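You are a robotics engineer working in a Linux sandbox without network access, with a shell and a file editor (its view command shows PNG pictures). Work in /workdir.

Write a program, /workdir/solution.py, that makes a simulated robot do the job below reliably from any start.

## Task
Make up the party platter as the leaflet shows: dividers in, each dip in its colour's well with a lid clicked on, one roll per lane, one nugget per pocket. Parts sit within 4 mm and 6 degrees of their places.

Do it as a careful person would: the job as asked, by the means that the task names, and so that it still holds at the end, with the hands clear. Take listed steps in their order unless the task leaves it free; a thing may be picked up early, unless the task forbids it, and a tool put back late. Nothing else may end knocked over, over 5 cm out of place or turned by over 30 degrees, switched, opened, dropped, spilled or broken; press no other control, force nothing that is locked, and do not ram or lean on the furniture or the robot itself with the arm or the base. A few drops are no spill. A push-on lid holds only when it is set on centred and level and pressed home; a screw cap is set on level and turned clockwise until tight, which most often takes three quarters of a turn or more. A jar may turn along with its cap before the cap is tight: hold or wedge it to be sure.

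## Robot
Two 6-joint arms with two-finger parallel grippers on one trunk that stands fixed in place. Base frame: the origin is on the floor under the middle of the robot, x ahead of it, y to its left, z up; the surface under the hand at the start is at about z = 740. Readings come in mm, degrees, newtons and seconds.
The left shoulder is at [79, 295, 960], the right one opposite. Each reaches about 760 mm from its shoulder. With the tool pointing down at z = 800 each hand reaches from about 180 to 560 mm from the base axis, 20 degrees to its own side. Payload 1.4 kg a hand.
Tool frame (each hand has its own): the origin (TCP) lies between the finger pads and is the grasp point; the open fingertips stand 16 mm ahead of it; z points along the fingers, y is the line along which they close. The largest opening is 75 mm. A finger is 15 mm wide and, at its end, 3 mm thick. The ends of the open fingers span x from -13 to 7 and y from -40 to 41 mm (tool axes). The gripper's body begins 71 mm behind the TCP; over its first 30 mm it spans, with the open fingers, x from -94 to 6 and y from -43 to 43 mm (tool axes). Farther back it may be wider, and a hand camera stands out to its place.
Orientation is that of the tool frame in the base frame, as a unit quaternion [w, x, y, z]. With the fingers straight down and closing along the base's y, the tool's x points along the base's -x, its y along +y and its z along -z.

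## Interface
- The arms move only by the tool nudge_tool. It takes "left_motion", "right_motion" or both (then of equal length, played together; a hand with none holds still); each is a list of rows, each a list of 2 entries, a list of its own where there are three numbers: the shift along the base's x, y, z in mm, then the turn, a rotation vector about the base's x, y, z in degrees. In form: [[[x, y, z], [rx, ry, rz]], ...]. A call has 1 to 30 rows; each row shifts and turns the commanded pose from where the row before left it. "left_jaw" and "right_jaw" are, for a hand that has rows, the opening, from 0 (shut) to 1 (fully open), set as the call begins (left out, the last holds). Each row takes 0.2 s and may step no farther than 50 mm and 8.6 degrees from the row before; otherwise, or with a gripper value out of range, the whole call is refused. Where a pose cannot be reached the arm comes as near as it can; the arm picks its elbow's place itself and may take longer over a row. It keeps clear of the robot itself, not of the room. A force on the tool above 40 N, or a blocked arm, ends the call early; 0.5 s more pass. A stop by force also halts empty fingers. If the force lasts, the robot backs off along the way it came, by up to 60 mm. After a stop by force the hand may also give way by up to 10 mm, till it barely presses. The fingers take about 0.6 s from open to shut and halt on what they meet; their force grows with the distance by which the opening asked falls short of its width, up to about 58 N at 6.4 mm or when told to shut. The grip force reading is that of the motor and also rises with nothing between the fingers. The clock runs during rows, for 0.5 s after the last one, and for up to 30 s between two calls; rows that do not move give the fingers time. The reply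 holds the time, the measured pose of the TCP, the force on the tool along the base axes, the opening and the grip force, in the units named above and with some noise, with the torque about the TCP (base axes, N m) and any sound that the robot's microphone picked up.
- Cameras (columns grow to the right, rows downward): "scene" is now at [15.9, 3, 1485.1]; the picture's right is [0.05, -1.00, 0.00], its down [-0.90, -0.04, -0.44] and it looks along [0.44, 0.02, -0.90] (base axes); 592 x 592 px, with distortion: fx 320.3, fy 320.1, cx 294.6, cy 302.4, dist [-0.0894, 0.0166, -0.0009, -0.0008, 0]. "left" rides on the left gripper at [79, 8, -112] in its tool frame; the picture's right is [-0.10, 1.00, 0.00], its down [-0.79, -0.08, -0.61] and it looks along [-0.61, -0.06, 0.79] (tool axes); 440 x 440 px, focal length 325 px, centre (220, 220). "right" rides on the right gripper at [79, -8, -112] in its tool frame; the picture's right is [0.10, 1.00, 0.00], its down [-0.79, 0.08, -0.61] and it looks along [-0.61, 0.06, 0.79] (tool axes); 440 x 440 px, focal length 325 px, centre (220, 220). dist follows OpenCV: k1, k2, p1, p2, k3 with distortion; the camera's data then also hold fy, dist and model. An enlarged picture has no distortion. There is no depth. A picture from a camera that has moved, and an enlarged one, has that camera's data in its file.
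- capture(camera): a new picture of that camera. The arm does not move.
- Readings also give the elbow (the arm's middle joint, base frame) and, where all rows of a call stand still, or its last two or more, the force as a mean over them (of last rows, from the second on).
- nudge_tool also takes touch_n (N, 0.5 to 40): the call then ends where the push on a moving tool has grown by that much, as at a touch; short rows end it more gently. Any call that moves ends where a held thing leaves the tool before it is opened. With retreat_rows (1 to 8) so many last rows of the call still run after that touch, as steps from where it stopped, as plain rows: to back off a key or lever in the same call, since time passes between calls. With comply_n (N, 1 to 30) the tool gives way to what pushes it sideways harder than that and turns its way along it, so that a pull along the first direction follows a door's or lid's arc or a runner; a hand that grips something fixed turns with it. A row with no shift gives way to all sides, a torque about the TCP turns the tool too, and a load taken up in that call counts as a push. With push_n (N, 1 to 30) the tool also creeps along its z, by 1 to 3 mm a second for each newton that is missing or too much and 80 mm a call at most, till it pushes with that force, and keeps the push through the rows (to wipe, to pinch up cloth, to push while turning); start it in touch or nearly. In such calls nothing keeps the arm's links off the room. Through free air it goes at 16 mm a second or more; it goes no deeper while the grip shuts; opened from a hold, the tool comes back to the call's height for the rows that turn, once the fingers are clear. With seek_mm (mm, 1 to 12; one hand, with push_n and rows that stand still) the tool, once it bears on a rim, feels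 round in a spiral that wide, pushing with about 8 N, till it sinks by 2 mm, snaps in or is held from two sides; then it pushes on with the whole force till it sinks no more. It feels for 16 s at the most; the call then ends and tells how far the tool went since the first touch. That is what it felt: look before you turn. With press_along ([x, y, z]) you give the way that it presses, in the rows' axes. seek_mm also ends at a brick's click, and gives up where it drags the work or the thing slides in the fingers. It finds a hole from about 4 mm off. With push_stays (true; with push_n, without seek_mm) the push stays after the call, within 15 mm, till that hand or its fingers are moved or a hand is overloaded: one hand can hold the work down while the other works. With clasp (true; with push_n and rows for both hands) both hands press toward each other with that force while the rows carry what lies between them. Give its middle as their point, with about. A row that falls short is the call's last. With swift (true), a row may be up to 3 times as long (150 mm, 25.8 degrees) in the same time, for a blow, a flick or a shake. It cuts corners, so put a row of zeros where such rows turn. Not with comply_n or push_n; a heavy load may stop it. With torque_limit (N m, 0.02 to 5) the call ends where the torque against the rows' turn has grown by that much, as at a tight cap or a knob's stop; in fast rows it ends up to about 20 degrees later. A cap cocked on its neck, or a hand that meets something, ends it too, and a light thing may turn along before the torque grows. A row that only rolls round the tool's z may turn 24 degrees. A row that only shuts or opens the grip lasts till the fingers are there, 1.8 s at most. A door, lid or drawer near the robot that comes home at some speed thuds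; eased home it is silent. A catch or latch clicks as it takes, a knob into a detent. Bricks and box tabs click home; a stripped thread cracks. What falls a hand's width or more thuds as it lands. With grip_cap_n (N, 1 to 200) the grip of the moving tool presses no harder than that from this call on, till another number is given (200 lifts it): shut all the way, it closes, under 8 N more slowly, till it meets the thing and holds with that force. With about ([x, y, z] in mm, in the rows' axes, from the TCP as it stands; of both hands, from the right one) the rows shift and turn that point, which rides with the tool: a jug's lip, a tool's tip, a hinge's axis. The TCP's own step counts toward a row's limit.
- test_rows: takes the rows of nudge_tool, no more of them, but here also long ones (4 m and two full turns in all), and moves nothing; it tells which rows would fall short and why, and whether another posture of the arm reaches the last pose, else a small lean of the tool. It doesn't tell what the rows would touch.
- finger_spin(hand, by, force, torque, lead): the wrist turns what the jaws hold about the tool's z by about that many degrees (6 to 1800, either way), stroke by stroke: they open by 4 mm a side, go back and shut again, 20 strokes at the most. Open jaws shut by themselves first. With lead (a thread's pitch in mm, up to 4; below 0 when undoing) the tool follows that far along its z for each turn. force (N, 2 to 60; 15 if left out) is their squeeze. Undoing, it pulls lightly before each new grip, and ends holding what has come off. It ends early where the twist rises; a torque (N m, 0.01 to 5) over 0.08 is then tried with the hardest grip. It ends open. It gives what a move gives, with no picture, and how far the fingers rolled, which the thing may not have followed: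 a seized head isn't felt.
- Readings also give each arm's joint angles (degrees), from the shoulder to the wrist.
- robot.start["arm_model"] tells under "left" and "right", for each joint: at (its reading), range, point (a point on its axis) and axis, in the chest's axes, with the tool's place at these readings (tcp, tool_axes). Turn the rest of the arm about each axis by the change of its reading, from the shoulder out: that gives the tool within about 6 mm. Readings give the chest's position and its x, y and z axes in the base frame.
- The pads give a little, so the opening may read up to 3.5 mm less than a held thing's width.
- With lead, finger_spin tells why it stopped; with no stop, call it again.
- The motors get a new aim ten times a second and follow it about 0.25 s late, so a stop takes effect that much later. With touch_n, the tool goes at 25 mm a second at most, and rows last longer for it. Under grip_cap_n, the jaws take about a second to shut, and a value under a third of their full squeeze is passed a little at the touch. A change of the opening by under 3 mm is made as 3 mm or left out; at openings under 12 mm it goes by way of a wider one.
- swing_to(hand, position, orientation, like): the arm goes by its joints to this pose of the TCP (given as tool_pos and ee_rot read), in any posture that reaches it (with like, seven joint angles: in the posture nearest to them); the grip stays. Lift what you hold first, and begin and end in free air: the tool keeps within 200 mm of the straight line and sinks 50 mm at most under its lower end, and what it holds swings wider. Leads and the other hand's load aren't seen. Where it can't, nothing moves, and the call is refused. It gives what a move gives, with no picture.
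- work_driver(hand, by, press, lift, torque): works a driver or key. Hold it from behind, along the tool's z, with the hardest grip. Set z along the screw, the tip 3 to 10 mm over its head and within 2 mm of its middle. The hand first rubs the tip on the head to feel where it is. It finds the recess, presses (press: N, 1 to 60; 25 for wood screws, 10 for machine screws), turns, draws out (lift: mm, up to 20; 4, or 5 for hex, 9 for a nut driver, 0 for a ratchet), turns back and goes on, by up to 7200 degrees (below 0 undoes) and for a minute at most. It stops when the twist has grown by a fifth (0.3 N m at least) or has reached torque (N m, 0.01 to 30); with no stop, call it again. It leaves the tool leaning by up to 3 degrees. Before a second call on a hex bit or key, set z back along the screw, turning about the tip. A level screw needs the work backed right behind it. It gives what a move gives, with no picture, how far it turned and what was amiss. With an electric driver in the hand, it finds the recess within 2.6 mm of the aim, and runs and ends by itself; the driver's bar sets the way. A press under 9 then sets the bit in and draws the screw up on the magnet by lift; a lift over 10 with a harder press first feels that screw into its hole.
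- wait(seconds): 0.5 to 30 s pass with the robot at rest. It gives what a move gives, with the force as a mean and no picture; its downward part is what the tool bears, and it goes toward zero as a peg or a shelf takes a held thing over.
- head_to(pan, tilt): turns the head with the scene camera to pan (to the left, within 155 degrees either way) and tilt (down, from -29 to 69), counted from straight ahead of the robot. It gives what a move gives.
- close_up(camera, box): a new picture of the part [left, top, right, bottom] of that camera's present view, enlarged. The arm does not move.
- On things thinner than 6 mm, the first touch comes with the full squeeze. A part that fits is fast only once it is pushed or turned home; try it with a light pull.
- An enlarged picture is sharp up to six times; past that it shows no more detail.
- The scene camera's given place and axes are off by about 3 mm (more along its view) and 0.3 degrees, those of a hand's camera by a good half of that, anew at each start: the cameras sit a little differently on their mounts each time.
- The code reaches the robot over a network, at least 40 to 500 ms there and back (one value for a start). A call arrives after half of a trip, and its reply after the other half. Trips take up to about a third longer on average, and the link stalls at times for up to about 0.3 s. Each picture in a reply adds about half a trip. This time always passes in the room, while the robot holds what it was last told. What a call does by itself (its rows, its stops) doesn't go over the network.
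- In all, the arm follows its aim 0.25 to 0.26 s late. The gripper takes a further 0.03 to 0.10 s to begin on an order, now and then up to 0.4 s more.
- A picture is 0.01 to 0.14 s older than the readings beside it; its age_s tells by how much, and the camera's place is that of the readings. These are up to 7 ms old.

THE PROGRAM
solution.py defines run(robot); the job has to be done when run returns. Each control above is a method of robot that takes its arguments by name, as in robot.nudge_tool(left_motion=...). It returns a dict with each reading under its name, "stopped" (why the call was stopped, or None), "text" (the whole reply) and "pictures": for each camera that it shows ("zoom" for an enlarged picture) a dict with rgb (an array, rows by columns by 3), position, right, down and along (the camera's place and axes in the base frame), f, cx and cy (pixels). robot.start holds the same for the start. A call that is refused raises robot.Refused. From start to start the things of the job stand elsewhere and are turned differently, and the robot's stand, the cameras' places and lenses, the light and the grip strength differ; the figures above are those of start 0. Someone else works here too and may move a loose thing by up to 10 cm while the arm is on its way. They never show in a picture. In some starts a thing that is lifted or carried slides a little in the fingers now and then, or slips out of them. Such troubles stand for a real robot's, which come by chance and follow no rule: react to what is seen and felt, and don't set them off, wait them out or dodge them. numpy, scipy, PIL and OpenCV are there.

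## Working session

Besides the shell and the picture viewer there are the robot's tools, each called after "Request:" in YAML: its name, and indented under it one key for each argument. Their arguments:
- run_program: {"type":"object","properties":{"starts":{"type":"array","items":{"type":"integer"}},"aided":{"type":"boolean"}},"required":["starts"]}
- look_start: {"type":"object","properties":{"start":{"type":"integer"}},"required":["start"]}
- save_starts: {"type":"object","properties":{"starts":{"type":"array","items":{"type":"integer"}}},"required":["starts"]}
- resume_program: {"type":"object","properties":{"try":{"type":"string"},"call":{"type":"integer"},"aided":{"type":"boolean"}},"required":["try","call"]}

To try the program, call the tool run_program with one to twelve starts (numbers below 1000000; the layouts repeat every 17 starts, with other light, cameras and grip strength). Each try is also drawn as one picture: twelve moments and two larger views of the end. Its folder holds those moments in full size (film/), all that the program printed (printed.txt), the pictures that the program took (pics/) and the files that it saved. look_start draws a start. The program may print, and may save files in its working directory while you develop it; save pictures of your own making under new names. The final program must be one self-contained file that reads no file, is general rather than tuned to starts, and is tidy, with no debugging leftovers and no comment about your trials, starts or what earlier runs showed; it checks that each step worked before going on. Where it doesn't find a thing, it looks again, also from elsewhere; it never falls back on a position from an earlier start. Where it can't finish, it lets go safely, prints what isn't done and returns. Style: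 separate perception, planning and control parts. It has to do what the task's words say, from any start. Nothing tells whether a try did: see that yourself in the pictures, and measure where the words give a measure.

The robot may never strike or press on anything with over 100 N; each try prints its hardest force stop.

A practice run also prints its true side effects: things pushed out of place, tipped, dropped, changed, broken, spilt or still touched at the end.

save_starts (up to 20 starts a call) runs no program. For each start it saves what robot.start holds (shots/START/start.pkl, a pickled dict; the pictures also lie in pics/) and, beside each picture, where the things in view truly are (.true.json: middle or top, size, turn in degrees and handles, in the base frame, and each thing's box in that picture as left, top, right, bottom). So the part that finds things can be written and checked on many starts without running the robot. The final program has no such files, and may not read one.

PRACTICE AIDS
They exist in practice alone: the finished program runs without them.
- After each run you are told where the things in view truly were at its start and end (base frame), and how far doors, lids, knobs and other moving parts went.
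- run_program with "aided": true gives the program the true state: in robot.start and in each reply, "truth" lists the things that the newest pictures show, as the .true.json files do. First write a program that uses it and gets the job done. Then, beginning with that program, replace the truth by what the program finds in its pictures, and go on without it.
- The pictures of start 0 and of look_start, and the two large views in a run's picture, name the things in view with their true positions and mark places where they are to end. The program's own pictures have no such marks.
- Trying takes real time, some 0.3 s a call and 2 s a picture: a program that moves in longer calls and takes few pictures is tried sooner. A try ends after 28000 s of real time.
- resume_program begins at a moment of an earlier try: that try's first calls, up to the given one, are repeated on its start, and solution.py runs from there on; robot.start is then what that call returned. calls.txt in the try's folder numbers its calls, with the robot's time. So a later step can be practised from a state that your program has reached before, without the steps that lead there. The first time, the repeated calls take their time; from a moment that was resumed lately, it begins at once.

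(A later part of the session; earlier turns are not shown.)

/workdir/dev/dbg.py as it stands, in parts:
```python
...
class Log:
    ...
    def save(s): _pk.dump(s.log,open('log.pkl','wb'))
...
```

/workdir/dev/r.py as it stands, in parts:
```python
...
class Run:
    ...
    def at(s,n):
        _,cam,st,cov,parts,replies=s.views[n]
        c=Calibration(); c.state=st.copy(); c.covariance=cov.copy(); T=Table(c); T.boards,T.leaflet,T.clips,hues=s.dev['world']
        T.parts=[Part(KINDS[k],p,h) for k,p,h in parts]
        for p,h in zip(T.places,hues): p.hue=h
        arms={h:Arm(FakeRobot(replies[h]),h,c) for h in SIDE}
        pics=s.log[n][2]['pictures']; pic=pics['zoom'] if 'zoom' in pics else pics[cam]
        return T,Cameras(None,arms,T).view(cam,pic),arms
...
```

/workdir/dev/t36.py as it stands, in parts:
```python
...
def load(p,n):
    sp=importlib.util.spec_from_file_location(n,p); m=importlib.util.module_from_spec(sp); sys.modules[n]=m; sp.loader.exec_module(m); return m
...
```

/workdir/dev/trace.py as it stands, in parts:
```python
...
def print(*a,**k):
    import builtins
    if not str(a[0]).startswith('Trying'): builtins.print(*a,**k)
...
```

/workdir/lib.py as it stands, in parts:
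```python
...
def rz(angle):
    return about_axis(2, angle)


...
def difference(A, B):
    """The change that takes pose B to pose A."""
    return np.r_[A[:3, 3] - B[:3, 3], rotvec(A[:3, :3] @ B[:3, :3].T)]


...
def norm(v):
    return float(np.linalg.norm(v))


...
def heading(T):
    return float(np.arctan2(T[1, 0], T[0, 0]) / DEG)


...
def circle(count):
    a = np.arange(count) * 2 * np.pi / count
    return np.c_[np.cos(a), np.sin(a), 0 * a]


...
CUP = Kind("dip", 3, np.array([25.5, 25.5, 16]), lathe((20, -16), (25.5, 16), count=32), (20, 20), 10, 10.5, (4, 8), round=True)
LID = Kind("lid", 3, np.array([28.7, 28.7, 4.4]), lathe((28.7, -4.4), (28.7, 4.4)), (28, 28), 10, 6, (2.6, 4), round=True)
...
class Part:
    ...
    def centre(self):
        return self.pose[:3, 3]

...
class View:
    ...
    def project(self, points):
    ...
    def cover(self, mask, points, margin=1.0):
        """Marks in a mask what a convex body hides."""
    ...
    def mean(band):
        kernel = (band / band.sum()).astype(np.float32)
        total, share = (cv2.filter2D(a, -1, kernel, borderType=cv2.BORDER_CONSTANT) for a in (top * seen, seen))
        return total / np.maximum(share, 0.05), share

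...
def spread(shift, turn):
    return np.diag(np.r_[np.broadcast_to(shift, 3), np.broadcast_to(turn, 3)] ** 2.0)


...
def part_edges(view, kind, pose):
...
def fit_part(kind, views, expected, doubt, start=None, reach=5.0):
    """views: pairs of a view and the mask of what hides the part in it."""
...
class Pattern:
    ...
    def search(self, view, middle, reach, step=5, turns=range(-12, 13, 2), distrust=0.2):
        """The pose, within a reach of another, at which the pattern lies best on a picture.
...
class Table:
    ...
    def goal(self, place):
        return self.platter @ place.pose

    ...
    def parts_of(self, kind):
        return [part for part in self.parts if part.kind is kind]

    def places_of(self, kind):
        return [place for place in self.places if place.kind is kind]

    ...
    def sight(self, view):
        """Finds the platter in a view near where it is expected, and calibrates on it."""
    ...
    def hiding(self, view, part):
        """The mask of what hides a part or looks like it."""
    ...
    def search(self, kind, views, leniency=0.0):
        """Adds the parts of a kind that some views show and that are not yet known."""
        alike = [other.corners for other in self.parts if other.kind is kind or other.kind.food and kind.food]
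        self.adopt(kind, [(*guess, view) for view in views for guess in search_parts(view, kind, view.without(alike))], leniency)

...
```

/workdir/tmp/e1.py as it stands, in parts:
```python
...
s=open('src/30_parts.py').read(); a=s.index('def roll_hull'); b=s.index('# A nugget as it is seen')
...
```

```bash
cd /workdir; sed -n 44,92p runs/071_start1033/out.txt | cut -c1-200; echo; sed -n 10,125p runs/071_start1034/out.txt | cut -c1-200; echo; sed -n 44,76p runs/071_start1038/out.txt | cut -c1-200
```

```text
  down #202 6 miss [ 0.6 -0.0  0.0 -0.2 -0.2 -0.4] 
  shut 56.9 10.9
  held #207 [ 2.3 -1.7 -0.2  3.9  1.7 -1.3] ('lid', 61, 101) platter (60, 60) 
  down #214 7 miss [ 0.3 -0.7 -1.1  0.1  0.0 -0.3] 
  put #217 (82, 82) [-1.3  0.1  0.2] [ 1.3  0.5] 
  down #227 6 miss [ 0.6 -0.2  1.2 -0.1 -0.1 -0.0] 
  push 12 None [ 2.5 -1.7 -6.1 -0.5 -0.7 -0.0] [-2.4, 1.3, 9.7]  
  push 22 snap [ 0.3  0.1 -2.5 -0.0 -0.1  0.0] [-5.2, 2.9, 19.4]  
#232 t464 MOVE r lid(383,-292)->(416,21) c0.0 y-60 t0 l0 a0 g56/71/65
  seen #236 [ 0.5 -1.7 -0.3 -0.7  0.1  0.0] (120, 120) 
  down #243 7 miss [ 2.4 -0.6  0.5 -0.3 -0.4 -0.0] 
  shut 56.4 11.5
  held #247 [ 0.3  0.6 -0.7 -0.0 -1.9  0.1] ('lid', 83, 101) platter (118, 128) 
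  down #253 6 miss [ 0.0  0.2  0.3 -0.1 -0.1 -0.1] 
  put #256 (118, 120) [-0.9  0.4  0.0] [ 1.0  0.1] 
  down #266 6 miss [-0.7 -0.3 -1.1 -0.0 -0.1  0.1] 
  push 12 None [ 0.8 -0.6 -3.5 -0.7 -0.1  0.1] [1.3, -0.4, 8.3]  
  push 22 snap [ 0.4  0.1 -2.5 -0.9  0.5  0.1] [0.1, 2.2, 19.1]  
#271 t553 MOVE r lid(577,-256)->(338,20) c2.5 y0 t30 l0 a0 g57/66/66
  seen #275 [-1.8  1.9  2.1  0.2  0.3  0.1] (120, 120) 
  down #282 7 miss [-0.9 -0.1 -1.0  0.2  0.3 -0.0] 
  shut 56.6 10.9
  held #286 [ 2.6 -0.9  0.6  0.6  0.5 -0.2] ('lid', 75, 97) platter (40, 41) 
  down #294 8 miss [ 2.5  2.3  4.4  0.6 -0.6  0.0] JAM
  held #297 [-0.1  0.7 -0.0  0.4  3.9 -0.3] ('lid', 74, 97) platter (45, 45) 
  down #304 7 miss [ 3.1  4.3  4.6  0.9 -0.8 -0.0] JAM
  held #307 [ 0.1 -0.7 -0.4 -0.5  2.2  0.3] ('lid', 67, 91) platter (38, 38) 
  down #314 7 miss [ 4.2  4.0  5.1  1.1 -0.8  0.0] JAM
  held #317 [ 0.2 -0.1 -0.3  0.1  1.4 -0.1] ('lid', 36, 96) platter (36, 38) 
  down #324 7 miss [ 3.1  4.0  4.8  0.9 -0.7 -0.0] JAM
  held #327 [-0.5  1.5  0.3 -0.2  1.1 -0.1] ('lid', 66, 95) platter (31, 31) 
  down #335 8 miss [ 3.3  3.6  5.0  1.1 -0.8 -0.1] JAM
  held #338 [-0.0 -0.8  0.0  0.2  1.5  0.0] ('lid', 51, 95) platter (35, 35) 
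  down #346 8 miss [ 3.4  3.5  5.0  0.9 -0.7  0.0] JAM
  held #348 [-0.2  0.6 -0.2  0.5  1.7 -0.4] ('lid', 71, 94) platter (30, 32) 
  down #354 6 miss [-0.1  0.2 -0.7  0.1 -0.1  0.0] 
  put #357 (116, 120) [-0.2 -1.4 -0.6] [ 1.4  0.2] 
  down #367 6 miss [-0.1 -0.1  0.5 -0.2 -0.1 -0.0] 
  push 12 None [-0.2 -0.5 -4.8 -0.2  0.1 -0.0] [0.2, 0.2, 10.3]  
  push 22 snap [ 0.0  0.0 -2.3 -0.6  0.6 -0.0] [-1.9, 2.9, 19.6]  
#377 survey [2, 3, 3, 6, 6]
#377 t786 MOVE l roll(347,414)->(513,129) c1.1 y0 t0 l0 a0 g28/44/33
  seen #379 [ 1.6 -0.1  0.7 -0.3 -0.2 -0.7] (119, 123) 
  down #387 8 miss [-0.1 -0.7  0.2 -0.1  0.2 -0.1] 
  shut 25.9 2.1
  held #391 [-0.6  0.7  1.6  0.2  1.8 -0.6] ('roll', 73, 78) platter (48, 49) 
  down #398 7 miss [-1.7  0.5 -0.5  0.3  0.3  0.0] 
  put #401 (121, 122) [-1.9  0.1  0.0] [ 1.9  1.2] 
#401 t833 MOVE l roll(463,416)->(474,128) c1.8 y180 t0 l0 a-14 g28/44/33

#74 t186 MOVE r divider(349,-338)->(357,66) c0.0 y0 t15 l0 a-1 g4/19/14
  seen #78 [-2.5 -0.7 -0.0 -0.0  0.0 -0.1] (32, 32) 
  down #86 8 miss [-0.9  0.0 -2.1 -0.1  0.2  0.2] 
  shut 3.0 55.9
  held #93 [ 1.2 -0.6  0.3  0.4 -0.1  0.1] ('divider', 43, 52) platter (220, 221) 
  down #103 10 miss [ 0.4  0.5 -0.4  0.1 -0.1 -0.0] 
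  gone #108 [('dip', array([ 348.9,  113.8,  762.3]))]
  put #109 (61, 63) [ 0.4  0.4 -0.1] [ 0.6  0.3] 
  gone #115 [('dip', array([ 535.8, -190.5,  762.6]))]
#115 survey [2, 3, 3, 6, 6]
#115 t275 MOVE l dip(241,-137)->(431,115) c0.1 y30 t0 l0 a0 g50/65/59
  seen #118 [-0.1 -0.2 -0.1 -0.2 -2.1 -0.1] (88, 89) 
  down #126 8 miss [-0.1 -0.8  1.1 -0.2  0.0  0.0] 
  shut 50.0 9.6
  held #130 [ 1.2 -0.2  0.7 -0.1  0.1  0.3] ('dip', 109, 111) platter (121, 133) 
  down #138 8 miss [-1.5 -0.2 -0.7  0.0  0.2 -0.0] 
  put #141 (118, 120) [-0.9  0.4  0.6] [ 1.2  0.8] 
#141 t348 MOVE l dip(338,116)->(353,108) c0.0 y-105 t0 l0 a0 g50/65/59
#143 SETBACK the dip is not where it was (22, 73)
  gone #148 [('dip', array([ 535.9, -191.0,  762.7]))]
#148 survey [2, 2, 3, 6, 6]
#150 look right [ 195.0 -159.1  755.0] True
#152 look right [ 195.0 -299.1  755.0] True
#154 look right [ 640.0 -159.1  755.0] True
#156 look right [ 640.0 -299.1  755.0] True
#156 t394 MOVE r dip(538,-196)->(325,-300)* c0.3 y90 t0 l0 a0 g51/66/60
  seen #158 [ -1.6   4.4  -1.9 -19.2  63.5   1.8] (51, 64) 
#158 t401 MOVE r dip(536,-191)->(353,108) c1.2 y90 t25 l0 a0 g51/66/60
  seen #160 [-0.1 -0.1 -0.3 -0.8 -0.0 -0.9] (60, 60) 
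  down #168 8 miss [-0.1  0.0 -0.1  0.1 -0.2  0.2] 
  shut 50.0 10.9
  held #172 [ 0.5 -0.3 -0.0 -0.2  0.1  0.3] ('dip', 86, 95) platter (148, 154) 
  down #179 7 miss [-0.2 -0.9 -0.4 -0.2  0.1 -0.1] 
  put #182 (90, 109) [-0.6 -0.4  0.7] [ 1.0  1.6] 
#182 t458 MOVE r dip(353,-154)->(275,101) c0.2 y120 t0 l0 a0 g50/65/59
  seen #185 [-0.5 -0.4 -0.0 -1.7 -0.9  0.2] (65, 79) 
  down #194 9 miss [-1.3  0.2 -1.1 -0.2  0.1 -0.2] 
  shut 50.0 10.5
#197 SETBACK the right arm was stopped: stopped in row 6 (right hand): the held thing left the tool; the commanded pose is now the measured one (65, 79)
  held #199 [ 0.0  0.0  0.2 -0.1  0.0 -0.0] ('dip', 9, 60) platter (130, 138) 
#204 survey [2, 3, 3, 6, 6]
#204 t510 MOVE r dip(344,-141)->(275,101) c0.1 y120 t0 l0 a0 g50/65/59
  seen #207 [-1.1  0.8 -0.2 -1.3 -0.8 -0.0] (95, 97) 
  down #215 8 miss [ 0.2  0.0  0.8  0.3  0.1  0.2] 
  shut 50.0 8.7
  held #220 [ 3.1 -0.1 -0.4  0.5 -0.0  0.5] ('dip', 115, 117) platter (102, 110) 
  down #227 7 miss [ 0.8 -0.3  0.4 -0.0 -0.1 -0.0] 
  put #230 (108, 109) [-0.2 -0.5  1.7] [ 1.8  1.4] 
#235 survey [2, 3, 3, 6, 6]
#235 t367 MOVE l lid(240,-225)->(430,115) c2.4 y-90 t25 l0 a0 g57/72/62
  seen #238 [ 0.2  0.7 -0.0  0.4  0.3  0.0] (120, 120) 
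  down #245 6 miss [ 1.1 -1.0  0.9 -0.1 -0.2 -0.1] 
  shut 57.0 13.5
  held #249 [ 0.5 -0.4 -0.5  0.1  0.3  0.1] ('lid', 102, 105) platter (63, 72) 
  down #257 8 miss [ 1.1 -1.5  1.5 -0.5 -0.2 -0.1] 
  put #261 (88, 120) [-3.7  6.7  6.2] [ 9.9  1.0] 
#261 t652 MOVE l lid(426,121)->(430,115) c0.2 y-90 t0 l0 a0 g57/72/66
  seen #263 [ 2.9 -3.7  0.3 -1.9 -0.6 -0.1] (80, 120) 
  down #270 7 miss [-0.6  0.2 -0.7 -0.0  0.0  0.0] 
  shut 56.6 13.0
  held #274 [ 1.0  1.2  0.3  0.8  5.0  0.0] ('lid', 76, 101) platter (91, 93) 
  down #282 8 miss [ 1.6 -0.6  4.9 -0.2 -0.4  0.0] JAM
  held #285 [ 0.9 -0.2  0.2  0.7  7.6 -0.1] ('lid', 68, 96) platter (78, 83) 
  down #292 7 miss [ 2.2 -1.4  4.0 -0.4 -0.4 -0.0] JAM
  held #294 [ 0.9 -1.1 -0.2 -0.7  7.2  0.1] ('lid', 61, 92) platter (65, 71) 
  down #302 8 miss [ 1.5 -1.0  2.4 -0.2 -0.2  0.0] 
#305 SETBACK the lid is not where it was put (48, 120)
#309 survey [2, 3, 3, 6, 6]
#309 t750 MOVE l lid(432,113)->(430,115) c1.0 y-90 t-10 l0 a0 g57/66/66
  seen #311 [-2.0 -1.1  1.9  5.7 11.7 -1.7] (55, 120) 
  down #318 7 miss [-0.3  0.1 -0.9 -0.1  0.2 -0.2] 
  shut 57.0 12.6
  held #322 [ 0.7  0.9 -0.4  0.1 -0.1 -0.1] ('lid', 41, 107) platter (78, 84) 
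  down #331 9 miss [-0.1  0.2  2.4 -0.0  0.0 -0.2] 
  put #334 (73, 120) [-0.3 -0.4  6.3] [ 6.3  1.8] 
#334 t810 MOVE l lid(430,114)->(430,115) c0.8 y-90 t0 l0 a0 g57/72/66
  seen #336 [-0.4  0.7 -0.3  1.0  1.6  0.0] (80, 120) 
  down #342 6 miss [ 0.0 -0.2 -0.4 -0.0 -0.1 -0.1] 
  shut 56.2 13.3
  held #346 [ 0.7  0.8  0.7  1.5 10.5 -0.2] ('lid', 75, 104) platter (86, 90) 
  down #353 7 miss [ 0.9 -0.4  5.9 -0.1  0.0  0.0] JAM
  held #356 [ 1.9 -0.7 -0.6 -1.3  8.7  0.5] ('lid', 69, 98) platter (69, 75) 
  down #363 7 miss [ 1.2 -1.4  4.2 -0.3 -0.2 -0.0] JAM
  held #366 [ 1.9  0.2 -0.4  1.7  8.1 -0.9] ('lid', 57, 97) platter (67, 71) 
  down #373 7 miss [ 1.4 -1.2  2.2 -0.3 -0.3 -0.1] 
  put #376 (65, 120) [-1.2 -0.5  1.2] [ 1.8  7.5] 
#376 t905 MOVE l lid(428,115)->(430,115) c1.1 y-75 t5 l0 a0 g56/65/62
#378 SETBACK the lid is not where it was (48, 120)
#382 survey [2, 3, 3, 6, 6]
#382 t917 MOVE l lid(437,104)->(430,115) c1.8 y75 t-10 l0 a0 g56/71/62
  seen #384 [ 0.1 -1.0  0.9 -1.3 -1.8  2.1] (97, 98) 
  down #391 7 miss [ 0.2  0.6 -1.6 -0.1 -0.0  0.1] 
  shut 57.0 11.8
  held #395 [ 1.2 -0.3 -0.0 -2.6 -1.6 -0.4] ('lid', 91, 109) platter (83, 95) 
  down #402 7 miss [-0.4 -0.3 -1.0 -0.1  0.2  0.1] 
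  reply #403 {'heard': 'snap'}
  put #405 (120, 120) [-0.0  0.6 -0.1] [ 0.6  0.5] 
#405 t586 MOVE r lid(443,-137)->(352,108) c0.6 y-60 t0 l0 a0 g56/71/65
  seen #408 [-0.2 -0.2  0.2  0.1  0.2  0.0] (120, 120) 
  down #414 6 miss [-0.6 -0.5 -0.3 -0.0  0.2 -0.1] 
  shut 56.2 13.5
  held #418 [ 0.1  0.4 -0.7 -0.7  0.2  0.0] ('lid', 87, 100) platter (115, 128) 
  down #425 7 miss [ 0.1 -0.7 -0.5  0.1 -0.2  0.0] 
  put #428 (117, 120) [-0.4 -0.3  0.5] [ 0.7  0.4] 
  down #437 6 miss [-0.7  0.3 -0.3  0.0  0.0 -0.0] 
  push 12 None [ 1.5 -1.3 -4.5 -0.4 -0.2  0.0] [-0.6, 1.2, 11.9]  
  push 22 snap [-0.2 -0.2 -2.3 -0.4  0.4 -0.1] [-2.0, 3.1, 20.9]  
#442 t1043 MOVE r lid(335,-225)->(274,101) c0.4 y30 t5 l0 a0 g56/71/65
  seen #445 [-1.1 -0.0  0.3 -0.0  0.5  0.0] (120, 120) 
  down #451 6 miss [ 1.1 -0.2 -0.0  0.1  0.1 -0.2] 
  shut 56.6 14.2
  held #455 [-0.8 -0.3 -0.3  0.5 -1.3 -0.0] ('lid', 58, 72) platter (119, 124) 
  down #461 6 miss [-0.5 -0.1 -0.7  0.1 -0.0 -0.2] 
  put #464 (117, 120) [-2.0 -0.1  0.7] [ 2.1  0.3] 
  down #473 6 miss [ 0.4 -0.1  0.2 -0.2 -0.2 -0.2] 
  push 12 None [ 0.1 -0.5 -5.0 -0.3  0.1 -0.2] [0.1, 0.8, 12.7]  

  held #194 [-0.7  1.1 -1.2  1.4 -3.0  0.4] ('lid', 81, 103) platter (76, 85) 
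  down #200 6 miss [ 0.2  0.2  0.8  0.1  0.1 -0.0] 
  put #203 (120, 120) [-0.2  1.1  0.1] [ 1.1  0.8] 
  down #210 6 miss [-0.3  0.2  0.5 -0.0 -0.0  0.1] 
  push 12 None [ 0.6  1.5 -3.6  1.1  0.3 -0.1] [-1.5, -3.1, 10.4]  
  push 22 snap [ 0.2 -0.6 -3.3  1.7  1.0 -0.1] [-4.3, -6.9, 19.9]  
#216 t453 MOVE r lid(355,-317)->(409,-15) c0.2 y-60 t0 l0 a0 g56/71/65
  seen #218 [-1.1  0.9 -0.3  0.2  0.4  0.0] (120, 120) 
  down #224 6 miss [-0.9  0.4 -0.5  0.4  0.2  0.4] 
  shut 56.4 13.9
  held #228 [ 0.6  0.8  0.2 -0.0  0.1  0.1] ('lid', 90, 103) platter (116, 124) 
  down #234 6 miss [ 0.4  0.3  0.5  0.1 -0.1  0.1] 
  put #237 (117, 120) [-0.2  0.6 -0.2] [ 0.6  0.1] 
  down #247 6 miss [-0.2  0.4 -1.5  0.1  0.2  0.1] 
  push 12 None [ 1.7 -2.3 -1.7 -1.1 -0.5 -0.2] [1.5, 0.9, 8.8]  
  push 22 snap [-0.3 -1.2 -2.7 -1.3  0.7 -0.4] [-3.0, 4.6, 21.9]  
#252 t502 MOVE r lid(529,-325)->(330,-15) c0.8 y-45 t5 l0 a0 g57/72/66
  seen #256 [ 1.3 -0.0  0.9  0.3  0.2 -0.0] (119, 120) 
  down #262 6 miss [-0.4 -0.2  1.1 -0.0  0.0  0.1] 
  shut 56.4 12.1
  held #266 [ 0.2  0.5 -0.3 -0.3  0.1  0.1] ('lid', 85, 89) platter (120, 132) 
  down #273 7 miss [-0.2  0.5  5.1  0.1  0.1  0.1] JAM
  held #276 [ 0.6  0.1 -0.0  0.0  0.2 -0.1] ('lid', 88, 91) platter (116, 130) 
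  down #283 7 miss [-0.4  0.6  5.0  0.1  0.1  0.1] JAM
  held #286 [-0.3 -0.3 -0.1  0.4 -0.1 -0.0] ('lid', 87, 91) platter (116, 128) 
  down #293 7 miss [ 0.0  1.7  4.2  0.3 -0.1 -0.1] JAM
  held #296 [-0.4  0.2 -0.3 -0.2  1.0 -0.0] ('lid', 89, 92) platter (118, 129) 
  down #302 6 miss [-1.2 -0.9 -0.9 -0.2  0.3 -0.0] 
  reply #303 {'heard': 'snap'}
  put #305 (111, 120) [-0.3  0.1  0.0] [ 0.3  0.4] 
#310 survey [2, 3, 3, 6, 6]
#310 t540 MOVE l roll(342,374)->(508,91) c1.3 y0 t0 l0 a0 g28/44/33
  seen #312 [-1.0  0.9  0.4 -0.5 -0.1 -0.5] (118, 122) 
```

```bash
cd /workdir; cat > dev/lids.py <<'E'
import glob,re,numpy as np,collections,sys
rows=[]
def vec(s): return np.array([float(x) for x in s.replace('-',' -').split()])
for f in sorted(glob.glob('/workdir/runs/0[4-9]*/out.txt')):
    if int(f.split('/')[3][:3])<int(sys.argv[1]): continue
    cur=None
    for l in open(f):
        m=re.search(r'MOVE (\w) (\w+)\((-?\d+),(-?\d+)\)->\((-?\d+),(-?\d+)\)(\*?) c([\d.]+) y(-?\d+) t(-?\d+)',l)
        if m:
            cur=None
            if m.group(2)=='lid' and not m.group(7):
                cur=dict(run=f.split('/')[3],hand=m.group(1),src=(int(m.group(3)),int(m.group(4))),to=(int(m.group(5)),int(m.group(6))),yaw=int(m.group(9)),tilt=int(m.group(10)),held=[],down=[],put=None,push=[]); rows.append(cur)
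        if cur is None: continue
        m=re.search(r'held #\d+ \[(.*?)\]',l)
        if m: cur['held'].append(vec(m.group(1)))
        m=re.search(r'down #\d+ \d+ miss \[(.*?)\](.*)',l)
        if m and cur['held'] and cur['put'] is None: cur['down'].append((vec(m.group(1)),'JAM' in m.group(2)))
        m=re.search(r'put #\d+ \(.*?\) \[(.*?)\] \[(.*?)\]',l)
        if m: cur['put']=(vec(m.group(1)),vec(m.group(2)))
rows=[r for r in rows if r['down']]
print(len(rows),collections.Counter(len(r['down']) for r in rows))
bad=[r for r in rows if r['put'] is None or r['put'][1][0]>2.6 or r['put'][1][1]>4]
print('bad',len(bad))
for r in rows:
    if len(r['down'])>1 or any(r is b for b in bad):
        print(r['run'],r['hand'],r['to'],'y',r['yaw'],'t',r['tilt'],'z',[round(d[0][2],1) for d in r['down']],'pitch',[round(h[4]) for h in r['held']],'put',None if r['put'] is None else (r['put'][0].tolist(),r['put'][1][1]))
E
python3 dev/lids.py 40 | cut -c1-220
```

```text
115 Counter({1: 105, 2: 4, 3: 3, 6: 1, 7: 1, 4: 1})
bad 5
051_start314 r (323, 33) y 120 t -5 z [np.float64(5.8), np.float64(5.2), np.float64(5.7), np.float64(5.2), np.float64(5.1), np.float64(1.7)] pitch [0, 0, 0, 1, 0, 2] put ([0.8, -1.0, 0.6], np.float64(0.7))
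051_start319 r (338, 20) y 0 t 35 z [np.float64(4.8), np.float64(-0.8)] pitch [1, 3] put ([0.1, -0.4, -0.6], np.float64(0.4))
052_start343 r (365, -74) y 45 t -5 z [np.float64(4.7), np.float64(3.6)] pitch [0, 0] put ([0.5, -0.1, 0.4], np.float64(0.6))
052_start344 r (396, 23) y -60 t 0 z [np.float64(5.5), np.float64(5.0), np.float64(-0.6)] pitch [0, 0, -2] put ([-1.1, -0.0, 1.2], np.float64(0.8))
052_start346 r (346, 45) y -45 t 0 z [np.float64(4.8), np.float64(-1.1)] pitch [0, -1] put ([-1.5, 0.6, -0.1], np.float64(0.1))
052_start357 r (428, -17) y -60 t 0 z [np.float64(1.1)] pitch [-8] put None
071_start1032 r (362, -23) y 90 t 0 z [np.float64(4.5), np.float64(-0.6)] pitch [0, 0] put ([-0.2, -1.0, 0.4], np.float64(0.6))
071_start1033 r (338, 20) y 0 t 30 z [np.float64(4.4), np.float64(4.6), np.float64(5.1), np.float64(4.8), np.float64(5.0), np.float64(5.0), np.float64(-0.7)] pitch [0, 4, 2, 1, 1, 2, 2] put ([-0.2, -1.4, -0.6], np.float6
071_start1034 l (430, 115) y -90 t 25 z [np.float64(1.5)] pitch [0] put ([-3.7, 6.7, 6.2], np.float64(1.0))
071_start1034 l (430, 115) y -90 t 0 z [np.float64(4.9), np.float64(4.0), np.float64(2.4)] pitch [5, 8, 7] put None
071_start1034 l (430, 115) y -90 t -10 z [np.float64(2.4)] pitch [0] put ([-0.3, -0.4, 6.3], np.float64(1.8))
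071_start1034 l (430, 115) y -90 t 0 z [np.float64(5.9), np.float64(4.2), np.float64(2.2)] pitch [10, 9, 8] put ([-1.2, -0.5, 1.2], np.float64(7.5))
071_start1038 r (330, -15) y -45 t 5 z [np.float64(5.1), np.float64(5.0), np.float64(4.2), np.float64(-0.9)] pitch [0, 0, 0, 1] put ([-0.3, 0.1, 0.0], np.float64(0.4))
```

```bash
cd /workdir; cat >> dev/lids.py <<'E'
z=np.array([r['down'][-1][0][2] for r in rows if not any(r is b for b in bad)]); print(np.sort(z)[::-1][:14], np.percentile(z,[5,50,95]))
E
python3 dev/lids.py 20 | sed 's/np.float64//g' | cut -c1-200; grep -n "IN_HAND" -A8 src/55_sight.py src/60_table.py src/50_platter.py src/40_views.py | head -40
```

```text
115 Counter({1: 105, 2: 4, 3: 3, 6: 1, 7: 1, 4: 1})
bad 5
051_start314 r (323, 33) y 120 t -5 z [(5.8), (5.2), (5.7), (5.2), (5.1), (1.7)] pitch [0, 0, 0, 1, 0, 2] put ([0.8, -1.0, 0.6], (0.7))
051_start319 r (338, 20) y 0 t 35 z [(4.8), (-0.8)] pitch [1, 3] put ([0.1, -0.4, -0.6], (0.4))
052_start343 r (365, -74) y 45 t -5 z [(4.7), (3.6)] pitch [0, 0] put ([0.5, -0.1, 0.4], (0.6))
052_start344 r (396, 23) y -60 t 0 z [(5.5), (5.0), (-0.6)] pitch [0, 0, -2] put ([-1.1, -0.0, 1.2], (0.8))
052_start346 r (346, 45) y -45 t 0 z [(4.8), (-1.1)] pitch [0, -1] put ([-1.5, 0.6, -0.1], (0.1))
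052_start357 r (428, -17) y -60 t 0 z [(1.1)] pitch [-8] put None
071_start1032 r (362, -23) y 90 t 0 z [(4.5), (-0.6)] pitch [0, 0] put ([-0.2, -1.0, 0.4], (0.6))
071_start1033 r (338, 20) y 0 t 30 z [(4.4), (4.6), (5.1), (4.8), (5.0), (5.0), (-0.7)] pitch [0, 4, 2, 1, 1, 2, 2] put ([-0.2, -1.4, -0.6], (0.2))
071_start1034 l (430, 115) y -90 t 25 z [(1.5)] pitch [0] put ([-3.7, 6.7, 6.2], (1.0))
071_start1034 l (430, 115) y -90 t 0 z [(4.9), (4.0), (2.4)] pitch [5, 8, 7] put None
071_start1034 l (430, 115) y -90 t -10 z [(2.4)] pitch [0] put ([-0.3, -0.4, 6.3], (1.8))
071_start1034 l (430, 115) y -90 t 0 z [(5.9), (4.2), (2.2)] pitch [10, 9, 8] put ([-1.2, -0.5, 1.2], (7.5))
071_start1038 r (330, -15) y -45 t 5 z [(5.1), (5.0), (4.2), (-0.9)] pitch [0, 0, 0, 1] put ([-0.3, 0.1, 0.0], (0.4))
[3.6 3.2 1.8 1.7 1.5 1.4 1.3 1.3 1.2 1.2 1.  0.9 0.9 0.8] [-0.9    0.     1.355]
src/55_sight.py:134:IN_HAND = {DIVIDER: spread([3, 1, 1.5], [1, 2, 1]), CUP: spread([3, 1.5, 1.5], [2, 4, 2]), LID: spread([3, 1.5, 1], [2, 3, 2]),
src/55_sight.py-135-           ROLL: spread([4, 1.5, 1.5], [1.2, 1.2, 3]), NUGGET: spread([4, 2, 1.5], [4, 4, 8])}
src/55_sight.py-136-
src/55_sight.py-137-
src/55_sight.py-138-def squashed(kind, direction, amount):
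src/55_sight.py-139-    """A soft kind as it looks in the fingers: squeezed along a direction, and a little longer."""
src/55_sight.py-140-    across_grip = kind.outline @ direction
src/55_sight.py-141-    share = amount / np.ptp(across_grip)
src/55_sight.py-142-    return replace(kind, outline=(kind.outline - np.outer(across_grip, direction) * share) * [1.035, 1, 1])
```

```bash
cd /workdir; cat dev/v.py | head -60; sed -n 1,133p src/55_sight.py
```

```text
from r import *
# python3 v.py RUN kind n n n ... : crops of the highest/nearest part of a kind with its model
R=Run(sys.argv[1]); kind=KINDS[sys.argv[2]]; ims=[]
for a in sys.argv[3:]:
    n,*xy=map(int,a.split(',')); n=min(k for k in R.views if k>=n); T,v,arms=R.at(n); ok=T.sight(v)
    p=nearest(T,np.array(xy),kind) if xy else max(T.parts_of(kind),key=lambda p:p.centre[2])
    ims.append(crop(v,p.centre,part_edges(v,kind,p.pose),T.hiding(v,p),max(kind.half[0]*1.25,60),360)); cv2.putText(ims[-1],'%d %s'%(n,v.camera),(5,20),0,.6,(255,255,0),2)
mont(ims,min(len(ims),5),'a')
# ======================================================================================
# Perception: the parts, the boards and the leaflet
# ======================================================================================

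def hue(view):
    return wrap(cv2.cvtColor(smooth(view.rgb, 0.8), cv2.COLOR_RGB2HSV)[..., 0] - 20) + 20


def golden(view):
    return ramp(view.layer(hue), 14, 20) * ramp(view.layer(hue), 43, 38)


def crust(view):
    return ramp(view.layer(colourfulness), 0.36, 0.48) * golden(view)


def sauce(view):
    return ramp(view.layer(colourfulness), 0.32, 0.46) * (1 - golden(view)) * (view.layer(hue) < 75)


def tint(view):
    """Colourfulness, with more weight on purple, which shows only faintly through a cup's wall."""
    rgb = smooth(view.rgb, 0.8)
    return view.layer(colourfulness) + np.maximum(rgb[..., 2] - rgb[..., 1], 0) / (rgb.max(2) + 25)


def browning(view):
    rgb = smooth(view.rgb, 0.8)
    return (rgb[..., 0] - rgb[..., 2]) / (rgb.max(2) + 12)


def greenness(view):
    rgb = smooth(view.rgb, 0.7)
    return rgb[..., 1] - np.maximum(rgb[..., 0], rgb[..., 2])


def bright_green(view):
    """Brightest on a divider's top edge; its faces are darker, or mirror what is near."""
    return np.maximum(view.layer(greenness), 0) * smooth(view.rgb[..., 1], 0.7) / 150


def green(view):
    """Even all over a divider, so that it falls off at its outline."""
    return ramp(view.layer(greenness) / (smooth(view.rgb[..., 1], 0.7) + 25), 0.03, 0.2)


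def whiteness(view):
    return np.log(smooth(view.rgb.min(2), 0.6) + 20)


def hue_at(view, points):
    """The hue of the colourful ones among some points."""
    uv = view.project(points)[None]
    weight = sample(view.layer(colourfulness), uv)[0] ** 4 * view.clear(uv[0]) + 1e-9
    at = np.clip(uv[0], 0, np.array(view.covered.shape[::-1]) - 1).astype(int)
    return float(np.angle(weight @ np.exp(1j * DEG * view.layer(hue)[at[:, 1], at[:, 0]])) / DEG)


def sauce_hue(view, pose):
    spots = lathe((4, 0), (10, 0)) if fallen(CUP, pose) else lathe((8, SAUCE_LEVEL), (18, SAUCE_LEVEL))
    return hue_at(view, apply(pose, spots))


def ring_edges(view, pose, radius, z, side, layer, least):
    ring = circle(60)
    points, outward = apply(pose, ring * radius + UP * z), ring @ pose[:3, :3].T
    return Edges(points, across(view, points, np.cross(pose[:3, 2], outward), outward * side), layer, least)


def divider_edges(view, pose):
    """The stripe of the top edge, and the outline of the ends: upright from the side, else a corner."""
    (length, width, height), (along, sideways, upward) = DIVIDER_RIDGE, pose[:3, :3].T
    ridge = apply(pose, np.linspace((4 - length, 0, height), (length - 4, 0, height), 40))
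    m = across(view, ridge, along, sideways)
    stripe = width * (m @ sideways) * view.focal[0] / np.maximum(view.local(ridge)[:, 2], 20)
    edges, eye = [Edges(ridge, m, bright_green, 2, stripe, swells=False)], apply(inverse(pose), view.eye)
    for x in (-length, length):
        near = -1 if eye[0] / x > 1 else 1
        if abs(eye[1]) > 0.4 * eye[2]:
            tangent, end = upward, [(x, near * width * np.sign(eye[1]), z) for z in (-4.5, -1.5, 1.5, 4.5)]
        else:
            tangent, end = sideways, [(x, y, height if near > 0 else -DIVIDER.half[2]) for y in (-0.5, 0.5)]
        end = apply(pose, end)
        edges.append(Edges(end, across(view, end, tangent, along * x), green, 0.1, weight=2.0, farther=2.0))
    return edges


def cup_edges(view, pose):
    """The border of the sauce or of the lip in front of it, the pale lip's outline, and a lifted cup's foot."""
    border, lip = (ring_edges(view, pose, radius, z, 1, colourfulness, 0.04)
                   for radius, z in ((SAUCE_RADIUS, SAUCE_LEVEL), (CUP_LIP[0], CUP.half[2])))
    hidden = ((border.points - lip.points) * lip.outward).sum(1) > 0
    border.points[hidden] = lip.points[hidden]
    edges = [border, replace(ring_edges(view, pose, CUP_LIP[1], CUP.half[2], 1, whiteness, 0.08), sure=False)]
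    if pose[2, 3] > TABLE + 2 * RIM_TOP:
        points, outward = silhouette(view, apply(pose, CUP.hull), 1.5)
        low = apply(inverse(pose), points)[:, 2] < 4
        edges.append(Edges(points[low], outward[low], redness_of_light, 10, sure=False))
    return edges


def sauce_edges(view, pose):
    """The outline of the sauce behind a cup's clear wall, and the border of its bottom, which is pale if it faces up."""
    body, ring, axis = apply(pose, SAUCE.outline), circle(60) @ pose[:3, :3].T, pose[:3, 2]
    toward = unit(view.eye - body[:60])
    near = ((ring * toward).sum(1) > 0.2) & (toward @ axis < -0.1)
    foot = body[:60][near]
    return [Edges(*silhouette(view, body, 2.0), tint, 0.04),
            Edges(foot, across(view, foot, np.cross(axis, ring[near]), axis), whiteness, 0.06, sure=upturned(pose))]


def hollow(view, pose):
    """Whether a dark hole shows where a cup's sauce should be, as in the ring of an empty well."""
    uv = view.project(apply(pose, lathe(*((radius, SAUCE_LEVEL - 2) for radius in (5, 11, 17)))))
    colour, brightness = (sample(image, uv[None])[0] for image in (view.layer(colourfulness), view.rgb.max(2)))
    dark = (colour < 0.25) & (brightness < brightness[colour.argmax()]) | (colour.max() < 0.25) & (brightness < 150)
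    return (dark & view.clear(uv)).mean() > 0.15


def part_edges(view, kind, pose):
    if kind is DIVIDER:
        return divider_edges(view, pose)
    if kind is LID:
        return [ring_edges(view, pose, radius, LID.half[2], side, whiteness, 0.03)
                for radius, side in ((LID.half[0], 1), (LID_INNER, -1))]
    if kind is CUP and unit(view.eye - pose[:3, 3]) @ pose[:3, 2] > 0.1:
        return cup_edges(view, pose)
    if kind in (CUP, SAUCE):
        return sauce_edges(view, pose)
    return [Edges(*silhouette(view, apply(pose, kind.outline), 2.0), browning, 0.04)]


# How far a part may lie from where it is expected in the hand, along the tool's axes.
```

```bash
cd /workdir/dev; cat r.py; cat > l2.py <<'E'
from r import *
ims=[]
for run,ns in (('071_start1034',(249,274,285,346,395)),('071_start1033',(286,297,348))):
    R=Run(run)
    for n in ns:
        n=min(k for k in R.views if k>=n); T,v,arms=R.at(n); ok=T.sight(v)
        lid=max(T.parts_of(LID),key=lambda p:p.centre[2])
        fit=fit_part(LID,[(v,T.hiding(v,lid))],lid.pose,spread([3,3,1],[3,3,3]),reach=7)
        well=min(T.places_of(CUP),key=lambda pl:norm((T.goal(pl)[:3,3]-lid.centre)[:2]))
        im=cv2.resize(np.ascontiguousarray(v.rgb.astype(np.uint8)),None,fx=3,fy=3,interpolation=cv2.INTER_CUBIC)
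        for E,c in ((part_edges(v,LID,fit.pose),(255,0,0)),(part_edges(v,CUP,T.goal(well)),(0,255,255))):
            for e in E:
                for u in v.project(e.points): cv2.circle(im,tuple(((u+.5)*3-.5).round().astype(int)),2,c,-1)
        cf=fit_part(CUP,[(v,v.covered)],T.goal(well),spread([3,3,.5],[1,1,1]),reach=4)
        print(run,n,v.camera,np.round(difference(cf.pose,T.goal(well)),1),cf.matched,cf.visible)
        u=(v.project(np.array([lid.centre]))[0]*3).astype(int)
        a=np.clip(u-[300,400],0,1320-600); ims.append(im[a[1]:a[1]+600,a[0]:a[0]+600].copy()); cv2.putText(ims[-1],str(n),(5,25),0,.9,(255,255,0),2)
from PIL import Image
W=np.vstack([np.hstack(ims[:4]),np.hstack(ims[4:])]); Image.fromarray(W).resize((1920,960)).save('../tmp/a.png')
E
python3 l2.py
```

```text
import sys; sys.path[:0]=['/workdir/dev','/workdir']
from w import *
class FakeRobot:
    def __init__(s,start): s.start=start
class Run:
    def __init__(s,name):
        import glob; d=min(glob.glob("/workdir/runs/%s*"%name),key=len); s.dir=d
        s.log=pickle.load(open(d+'/log.pkl','rb')); s.dev=pickle.load(open(d+'/dev.pkl','rb')); s.views={v[0]:v for v in s.dev['views']}
    def at(s,n):
        _,cam,st,cov,parts,replies=s.views[n]
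        c=Calibration(); c.state=st.copy(); c.covariance=cov.copy(); T=Table(c); T.boards,T.leaflet,T.clips,hues=s.dev['world']
        T.parts=[Part(KINDS[k],p,h) for k,p,h in parts]
        for p,h in zip(T.places,hues): p.hue=h
        arms={h:Arm(FakeRobot(replies[h]),h,c) for h in SIDE}
        pics=s.log[n][2]['pictures']; pic=pics['zoom'] if 'zoom' in pics else pics[cam]
        return T,Cameras(None,arms,T).view(cam,pic),arms
def crop(v,centre,edges,mask=None,r=42,size=300,reach=1.2,img=None,gain=1):
    u=v.project(centre); s=v.scale(centre)*r; k=size/(2*s)
    img=v.rgb if img is None else img
    M=np.array([[k,0,size/2-k*(u[0]-.5)],[0,k,size/2-k*(u[1]-.5)]]); im=(cv2.warpAffine(img.astype(np.float32),M,(size,size),flags=cv2.INTER_CUBIC)*gain).clip(0,255).astype(np.uint8).copy()
    if im.ndim==2: im=np.dstack([im]*3).copy()
    for e in edges:
        if not len(e.points): continue
        o,vis,f=find_edges(v,e,reach,mask); uv=(v.project(e.points)-u)*k+size/2
        for a,b,c,d in zip(uv,o,vis,f): cv2.circle(im,tuple(int(x) for x in a),1,(0,255,0) if d and abs(b)<.9 else (255,0,0) if c else (0,0,255),-1)
    return im
def nearest(T,xy,kind=None): return min([p for p in T.parts if kind in(None,p.kind)],key=lambda p:norm(p.centre[:2]-xy))
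071_start1034 249 left [-1.2  2.5 -0.1  0.3 -0.2  0.0] 75 107
071_start1034 274 left [-0.4  1.7 -0.1 -0.1 -0.0  0.0] 70 114
071_start1034 285 left [-1.2  0.7 -0.2 -0.2 -0.3 -0.0] 64 110
071_start1034 346 left [-1.2  1.0 -0.2 -0.1  0.1  0.0] 75 113
071_start1034 395 left [-0.8  0.1 -0.0 -0.3  0.4  0.0] 86 113
071_start1033 286 right [-0.1 -1.2 -0.0  0.3 -0.1  0.0] 84 101
071_start1033 297 right [-0.9 -1.4  0.2  1.1 -0.7 -0.0] 81 106
071_start1033 348 right [-0.8 -0.6 -0.2  0.8 -0.6 -0.0] 85 98
```

View /workdir/tmp/a.png

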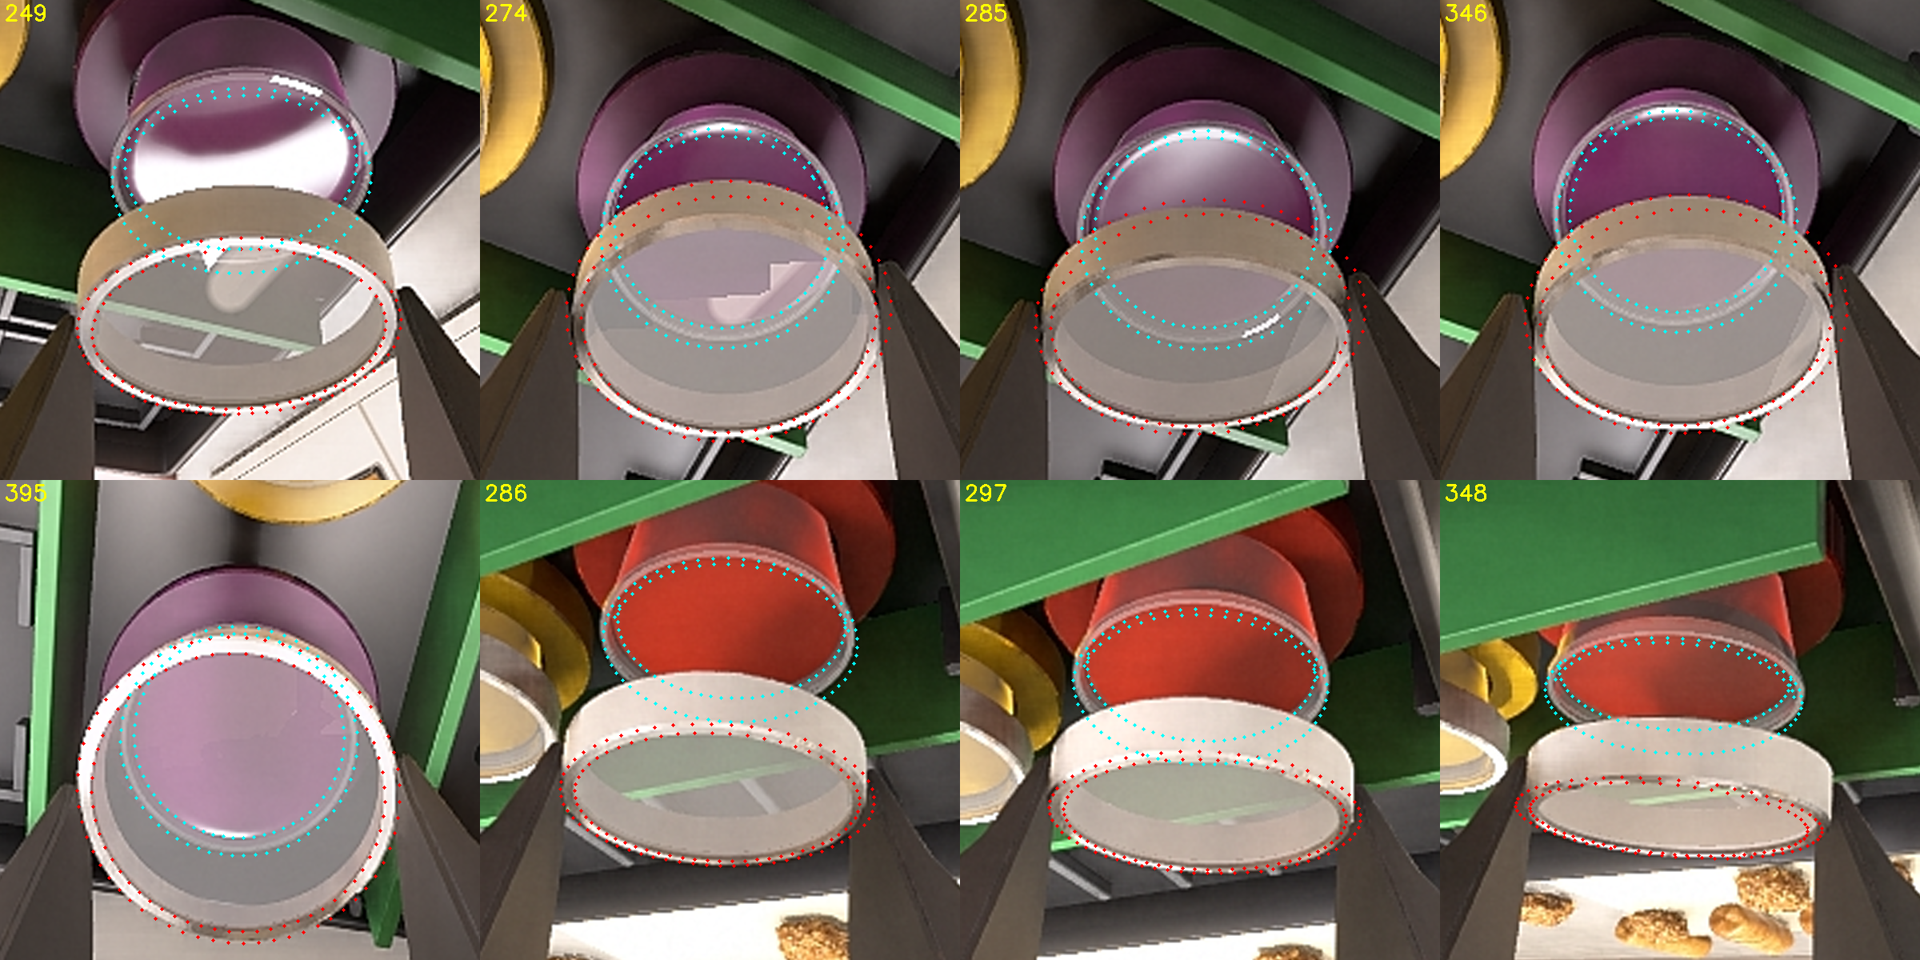

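```bash
cd /workdir/dev; cat > l3.py <<'E'
from r import *
import glob,re,os
def vec(s): return np.array([float(x) for x in s.replace('-',' -').split()])
out=[]
for f in sorted(glob.glob('/workdir/runs/0[4-9]*/out.txt')):
    rows=[];cur=None
    for l in open(f):
        m=re.search(r'MOVE (\w) (\w+)\((-?\d+),(-?\d+)\)->\((-?\d+),(-?\d+)\)(\*?) c([\d.]+) y(-?\d+) t(-?\d+)',l)
        if m:
            cur=None
            if m.group(2)=='lid' and not m.group(7): cur=dict(hand=m.group(1),tilt=int(m.group(10)),held=[],down=[],put=None); rows.append(cur)
        if cur is None: continue
        m=re.search(r'held #(\d+) \[(.*?)\].*platter \((\d+)',l)
        if m: cur['held'].append((int(m.group(1)),vec(m.group(2)),int(m.group(3))))
        m=re.search(r'down #\d+ \d+ miss \[(.*?)\](.*)',l)
        if m and cur['held'] and cur['put'] is None: cur['down'].append(vec(m.group(1)))
        m=re.search(r'put #\d+ \(.*?\) \[(.*?)\] \[(.*?)\]',l)
        if m: cur['put']=(vec(m.group(1)),vec(m.group(2)))
    rows=[r for r in rows if r['down']]
    if not rows or not os.path.exists(f.replace('out.txt','log.pkl')): continue
    R=Run(f.split('/')[3])
    for r in rows:
        n=r['held'][0][0]
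        if n not in R.views: continue
        T,v,arms=R.at(n); T.sight(v)
        lid=max(T.parts_of(LID),key=lambda p:p.centre[2])
        well=min(T.places_of(CUP),key=lambda pl:norm((T.goal(pl)[:3,3]-lid.centre)[:2]))
        mask=v.covered.copy(); v.cover(mask,lid.corners,3)
        cf=fit_part(CUP,[(v,mask)],T.goal(well),spread([2,2,.3],[.5,.5,.5]),reach=5)
        H=rz(heading(arms[v.camera].pose))
        o=difference(cf.pose,T.goal(well))[:3]@H
        good=len(r['down'])==1 and r['put'] is not None and r['put'][1][0]<2.6
        out.append((f.split('/')[3],n,r['tilt'],o,cf.matched,cf.visible,r['held'][0][1],r['held'][0][2],r['down'][0][:3]@H,good))
        print(out[-1][0],n,'t',r['tilt'],o[:2].round(1),cf.matched,cf.visible,'held',r['held'][0][1][:3],'pl',r['held'][0][2],'miss',out[-1][8].round(1),'' if good else 'BAD %d'%len(r['down']),flush=True)
pickle.dump(out,open('../tmp/lidcup.pkl','wb'))
E
timeout 550 python3 l3.py > ../tmp/l3.txt; wc -l ../tmp/l3.txt; grep BAD ../tmp/l3.txt; python3 - <<'E'
import pickle,numpy as np
O=pickle.load(open('../tmp/lidcup.pkl','rb'))
for g in (True,False):
    for lo,hi in((-30,7),(7,50)):
        o=np.array([r[3][:2] for r in O if r[-1]==g and lo<r[2]<hi]); 
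        if len(o): print(g,lo,hi,len(o),o.mean(0).round(2),o.std(0).round(2),np.percentile(o[:,0],[5,95]).round(1))
E
```

```text
115 ../tmp/l3.txt
051_start314 287 t -5 [ 0.8 -0.1] 11 16 held [ 1.5  0.1  0.1] pl 73 miss [ 0.6 -0.1  5.8] BAD 6
051_start319 292 t 35 [ 3.0  0.6] 74 90 held [ 3.9  0.5  0.3] pl 106 miss [-0.5 -0.7  4.8] BAD 2
052_start343 260 t -5 [ 0.5  0.4] 8 17 held [ 0.3 -0.9  0.8] pl 114 miss [-0.6  0.8  4.7] BAD 2
052_start344 200 t 0 [ 1.6  0.7] 38 44 held [-0.7  1.1 -0.8] pl 74 miss [-0.1 -0.7  5.5] BAD 3
052_start346 238 t 0 [ 1.8  0.1] 37 40 held [ 0.4  0.2 -0.2] pl 113 miss [ 0.1 -0.8  4.8] BAD 2
052_start357 203 t 0 [ 0.8 -1.6] 62 98 held [ 5.1 -0.3  7.8] pl 322 miss [-0.3 -0.4  1.1] BAD 1
071_start1032 248 t 0 [ 0.8 -0.5] 27 29 held [-0.5  0.0  0.0] pl 68 miss [-0.3  0.5  4.5] BAD 2
071_start1033 286 t 30 [ 1.3  0.5] 82 88 held [ 2.6 -0.9  0.6] pl 40 miss [-3.2  1.1  4.4] BAD 7
071_start1034 249 t 25 [ 2.6 -0.4] 57 70 held [ 0.5 -0.4 -0.5] pl 63 miss [-1.9 -0.0  1.5] BAD 1
071_start1034 274 t 0 [ 1.6 -0.6] 26 37 held [ 1.0  1.2  0.3] pl 91 miss [-1.4 -1.0  4.9] BAD 3
071_start1034 322 t -10 [ 1.4  0.4] 15 19 held [ 0.7  0.9 -0.4] pl 78 miss [ 0.2 -0.0  2.4] BAD 1
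071_start1034 346 t 0 [ 1.4  0.3] 33 45 held [ 0.7  0.8  0.7] pl 86 miss [-0.8 -0.5  5.9] BAD 3
071_start1038 266 t 5 [ 1.1  0.0] 33 44 held [ 0.2  0.5 -0.3] pl 120 miss [ 0.5 -0.2  5.1] BAD 4
True -30 7 83 [ 0.83 -0.16] [0.76 0.64] [-0.3  1.9]
True 7 50 19 [ 1.34 -0.09] [0.48 0.41] [0.6 2.1]
False -30 7 10 [ 1.19 -0.08] [0.43 0.63] [0.6 1.7]
False 7 50 3 [2.3  0.22] [0.75 0.48] [1.4 3. ]
```

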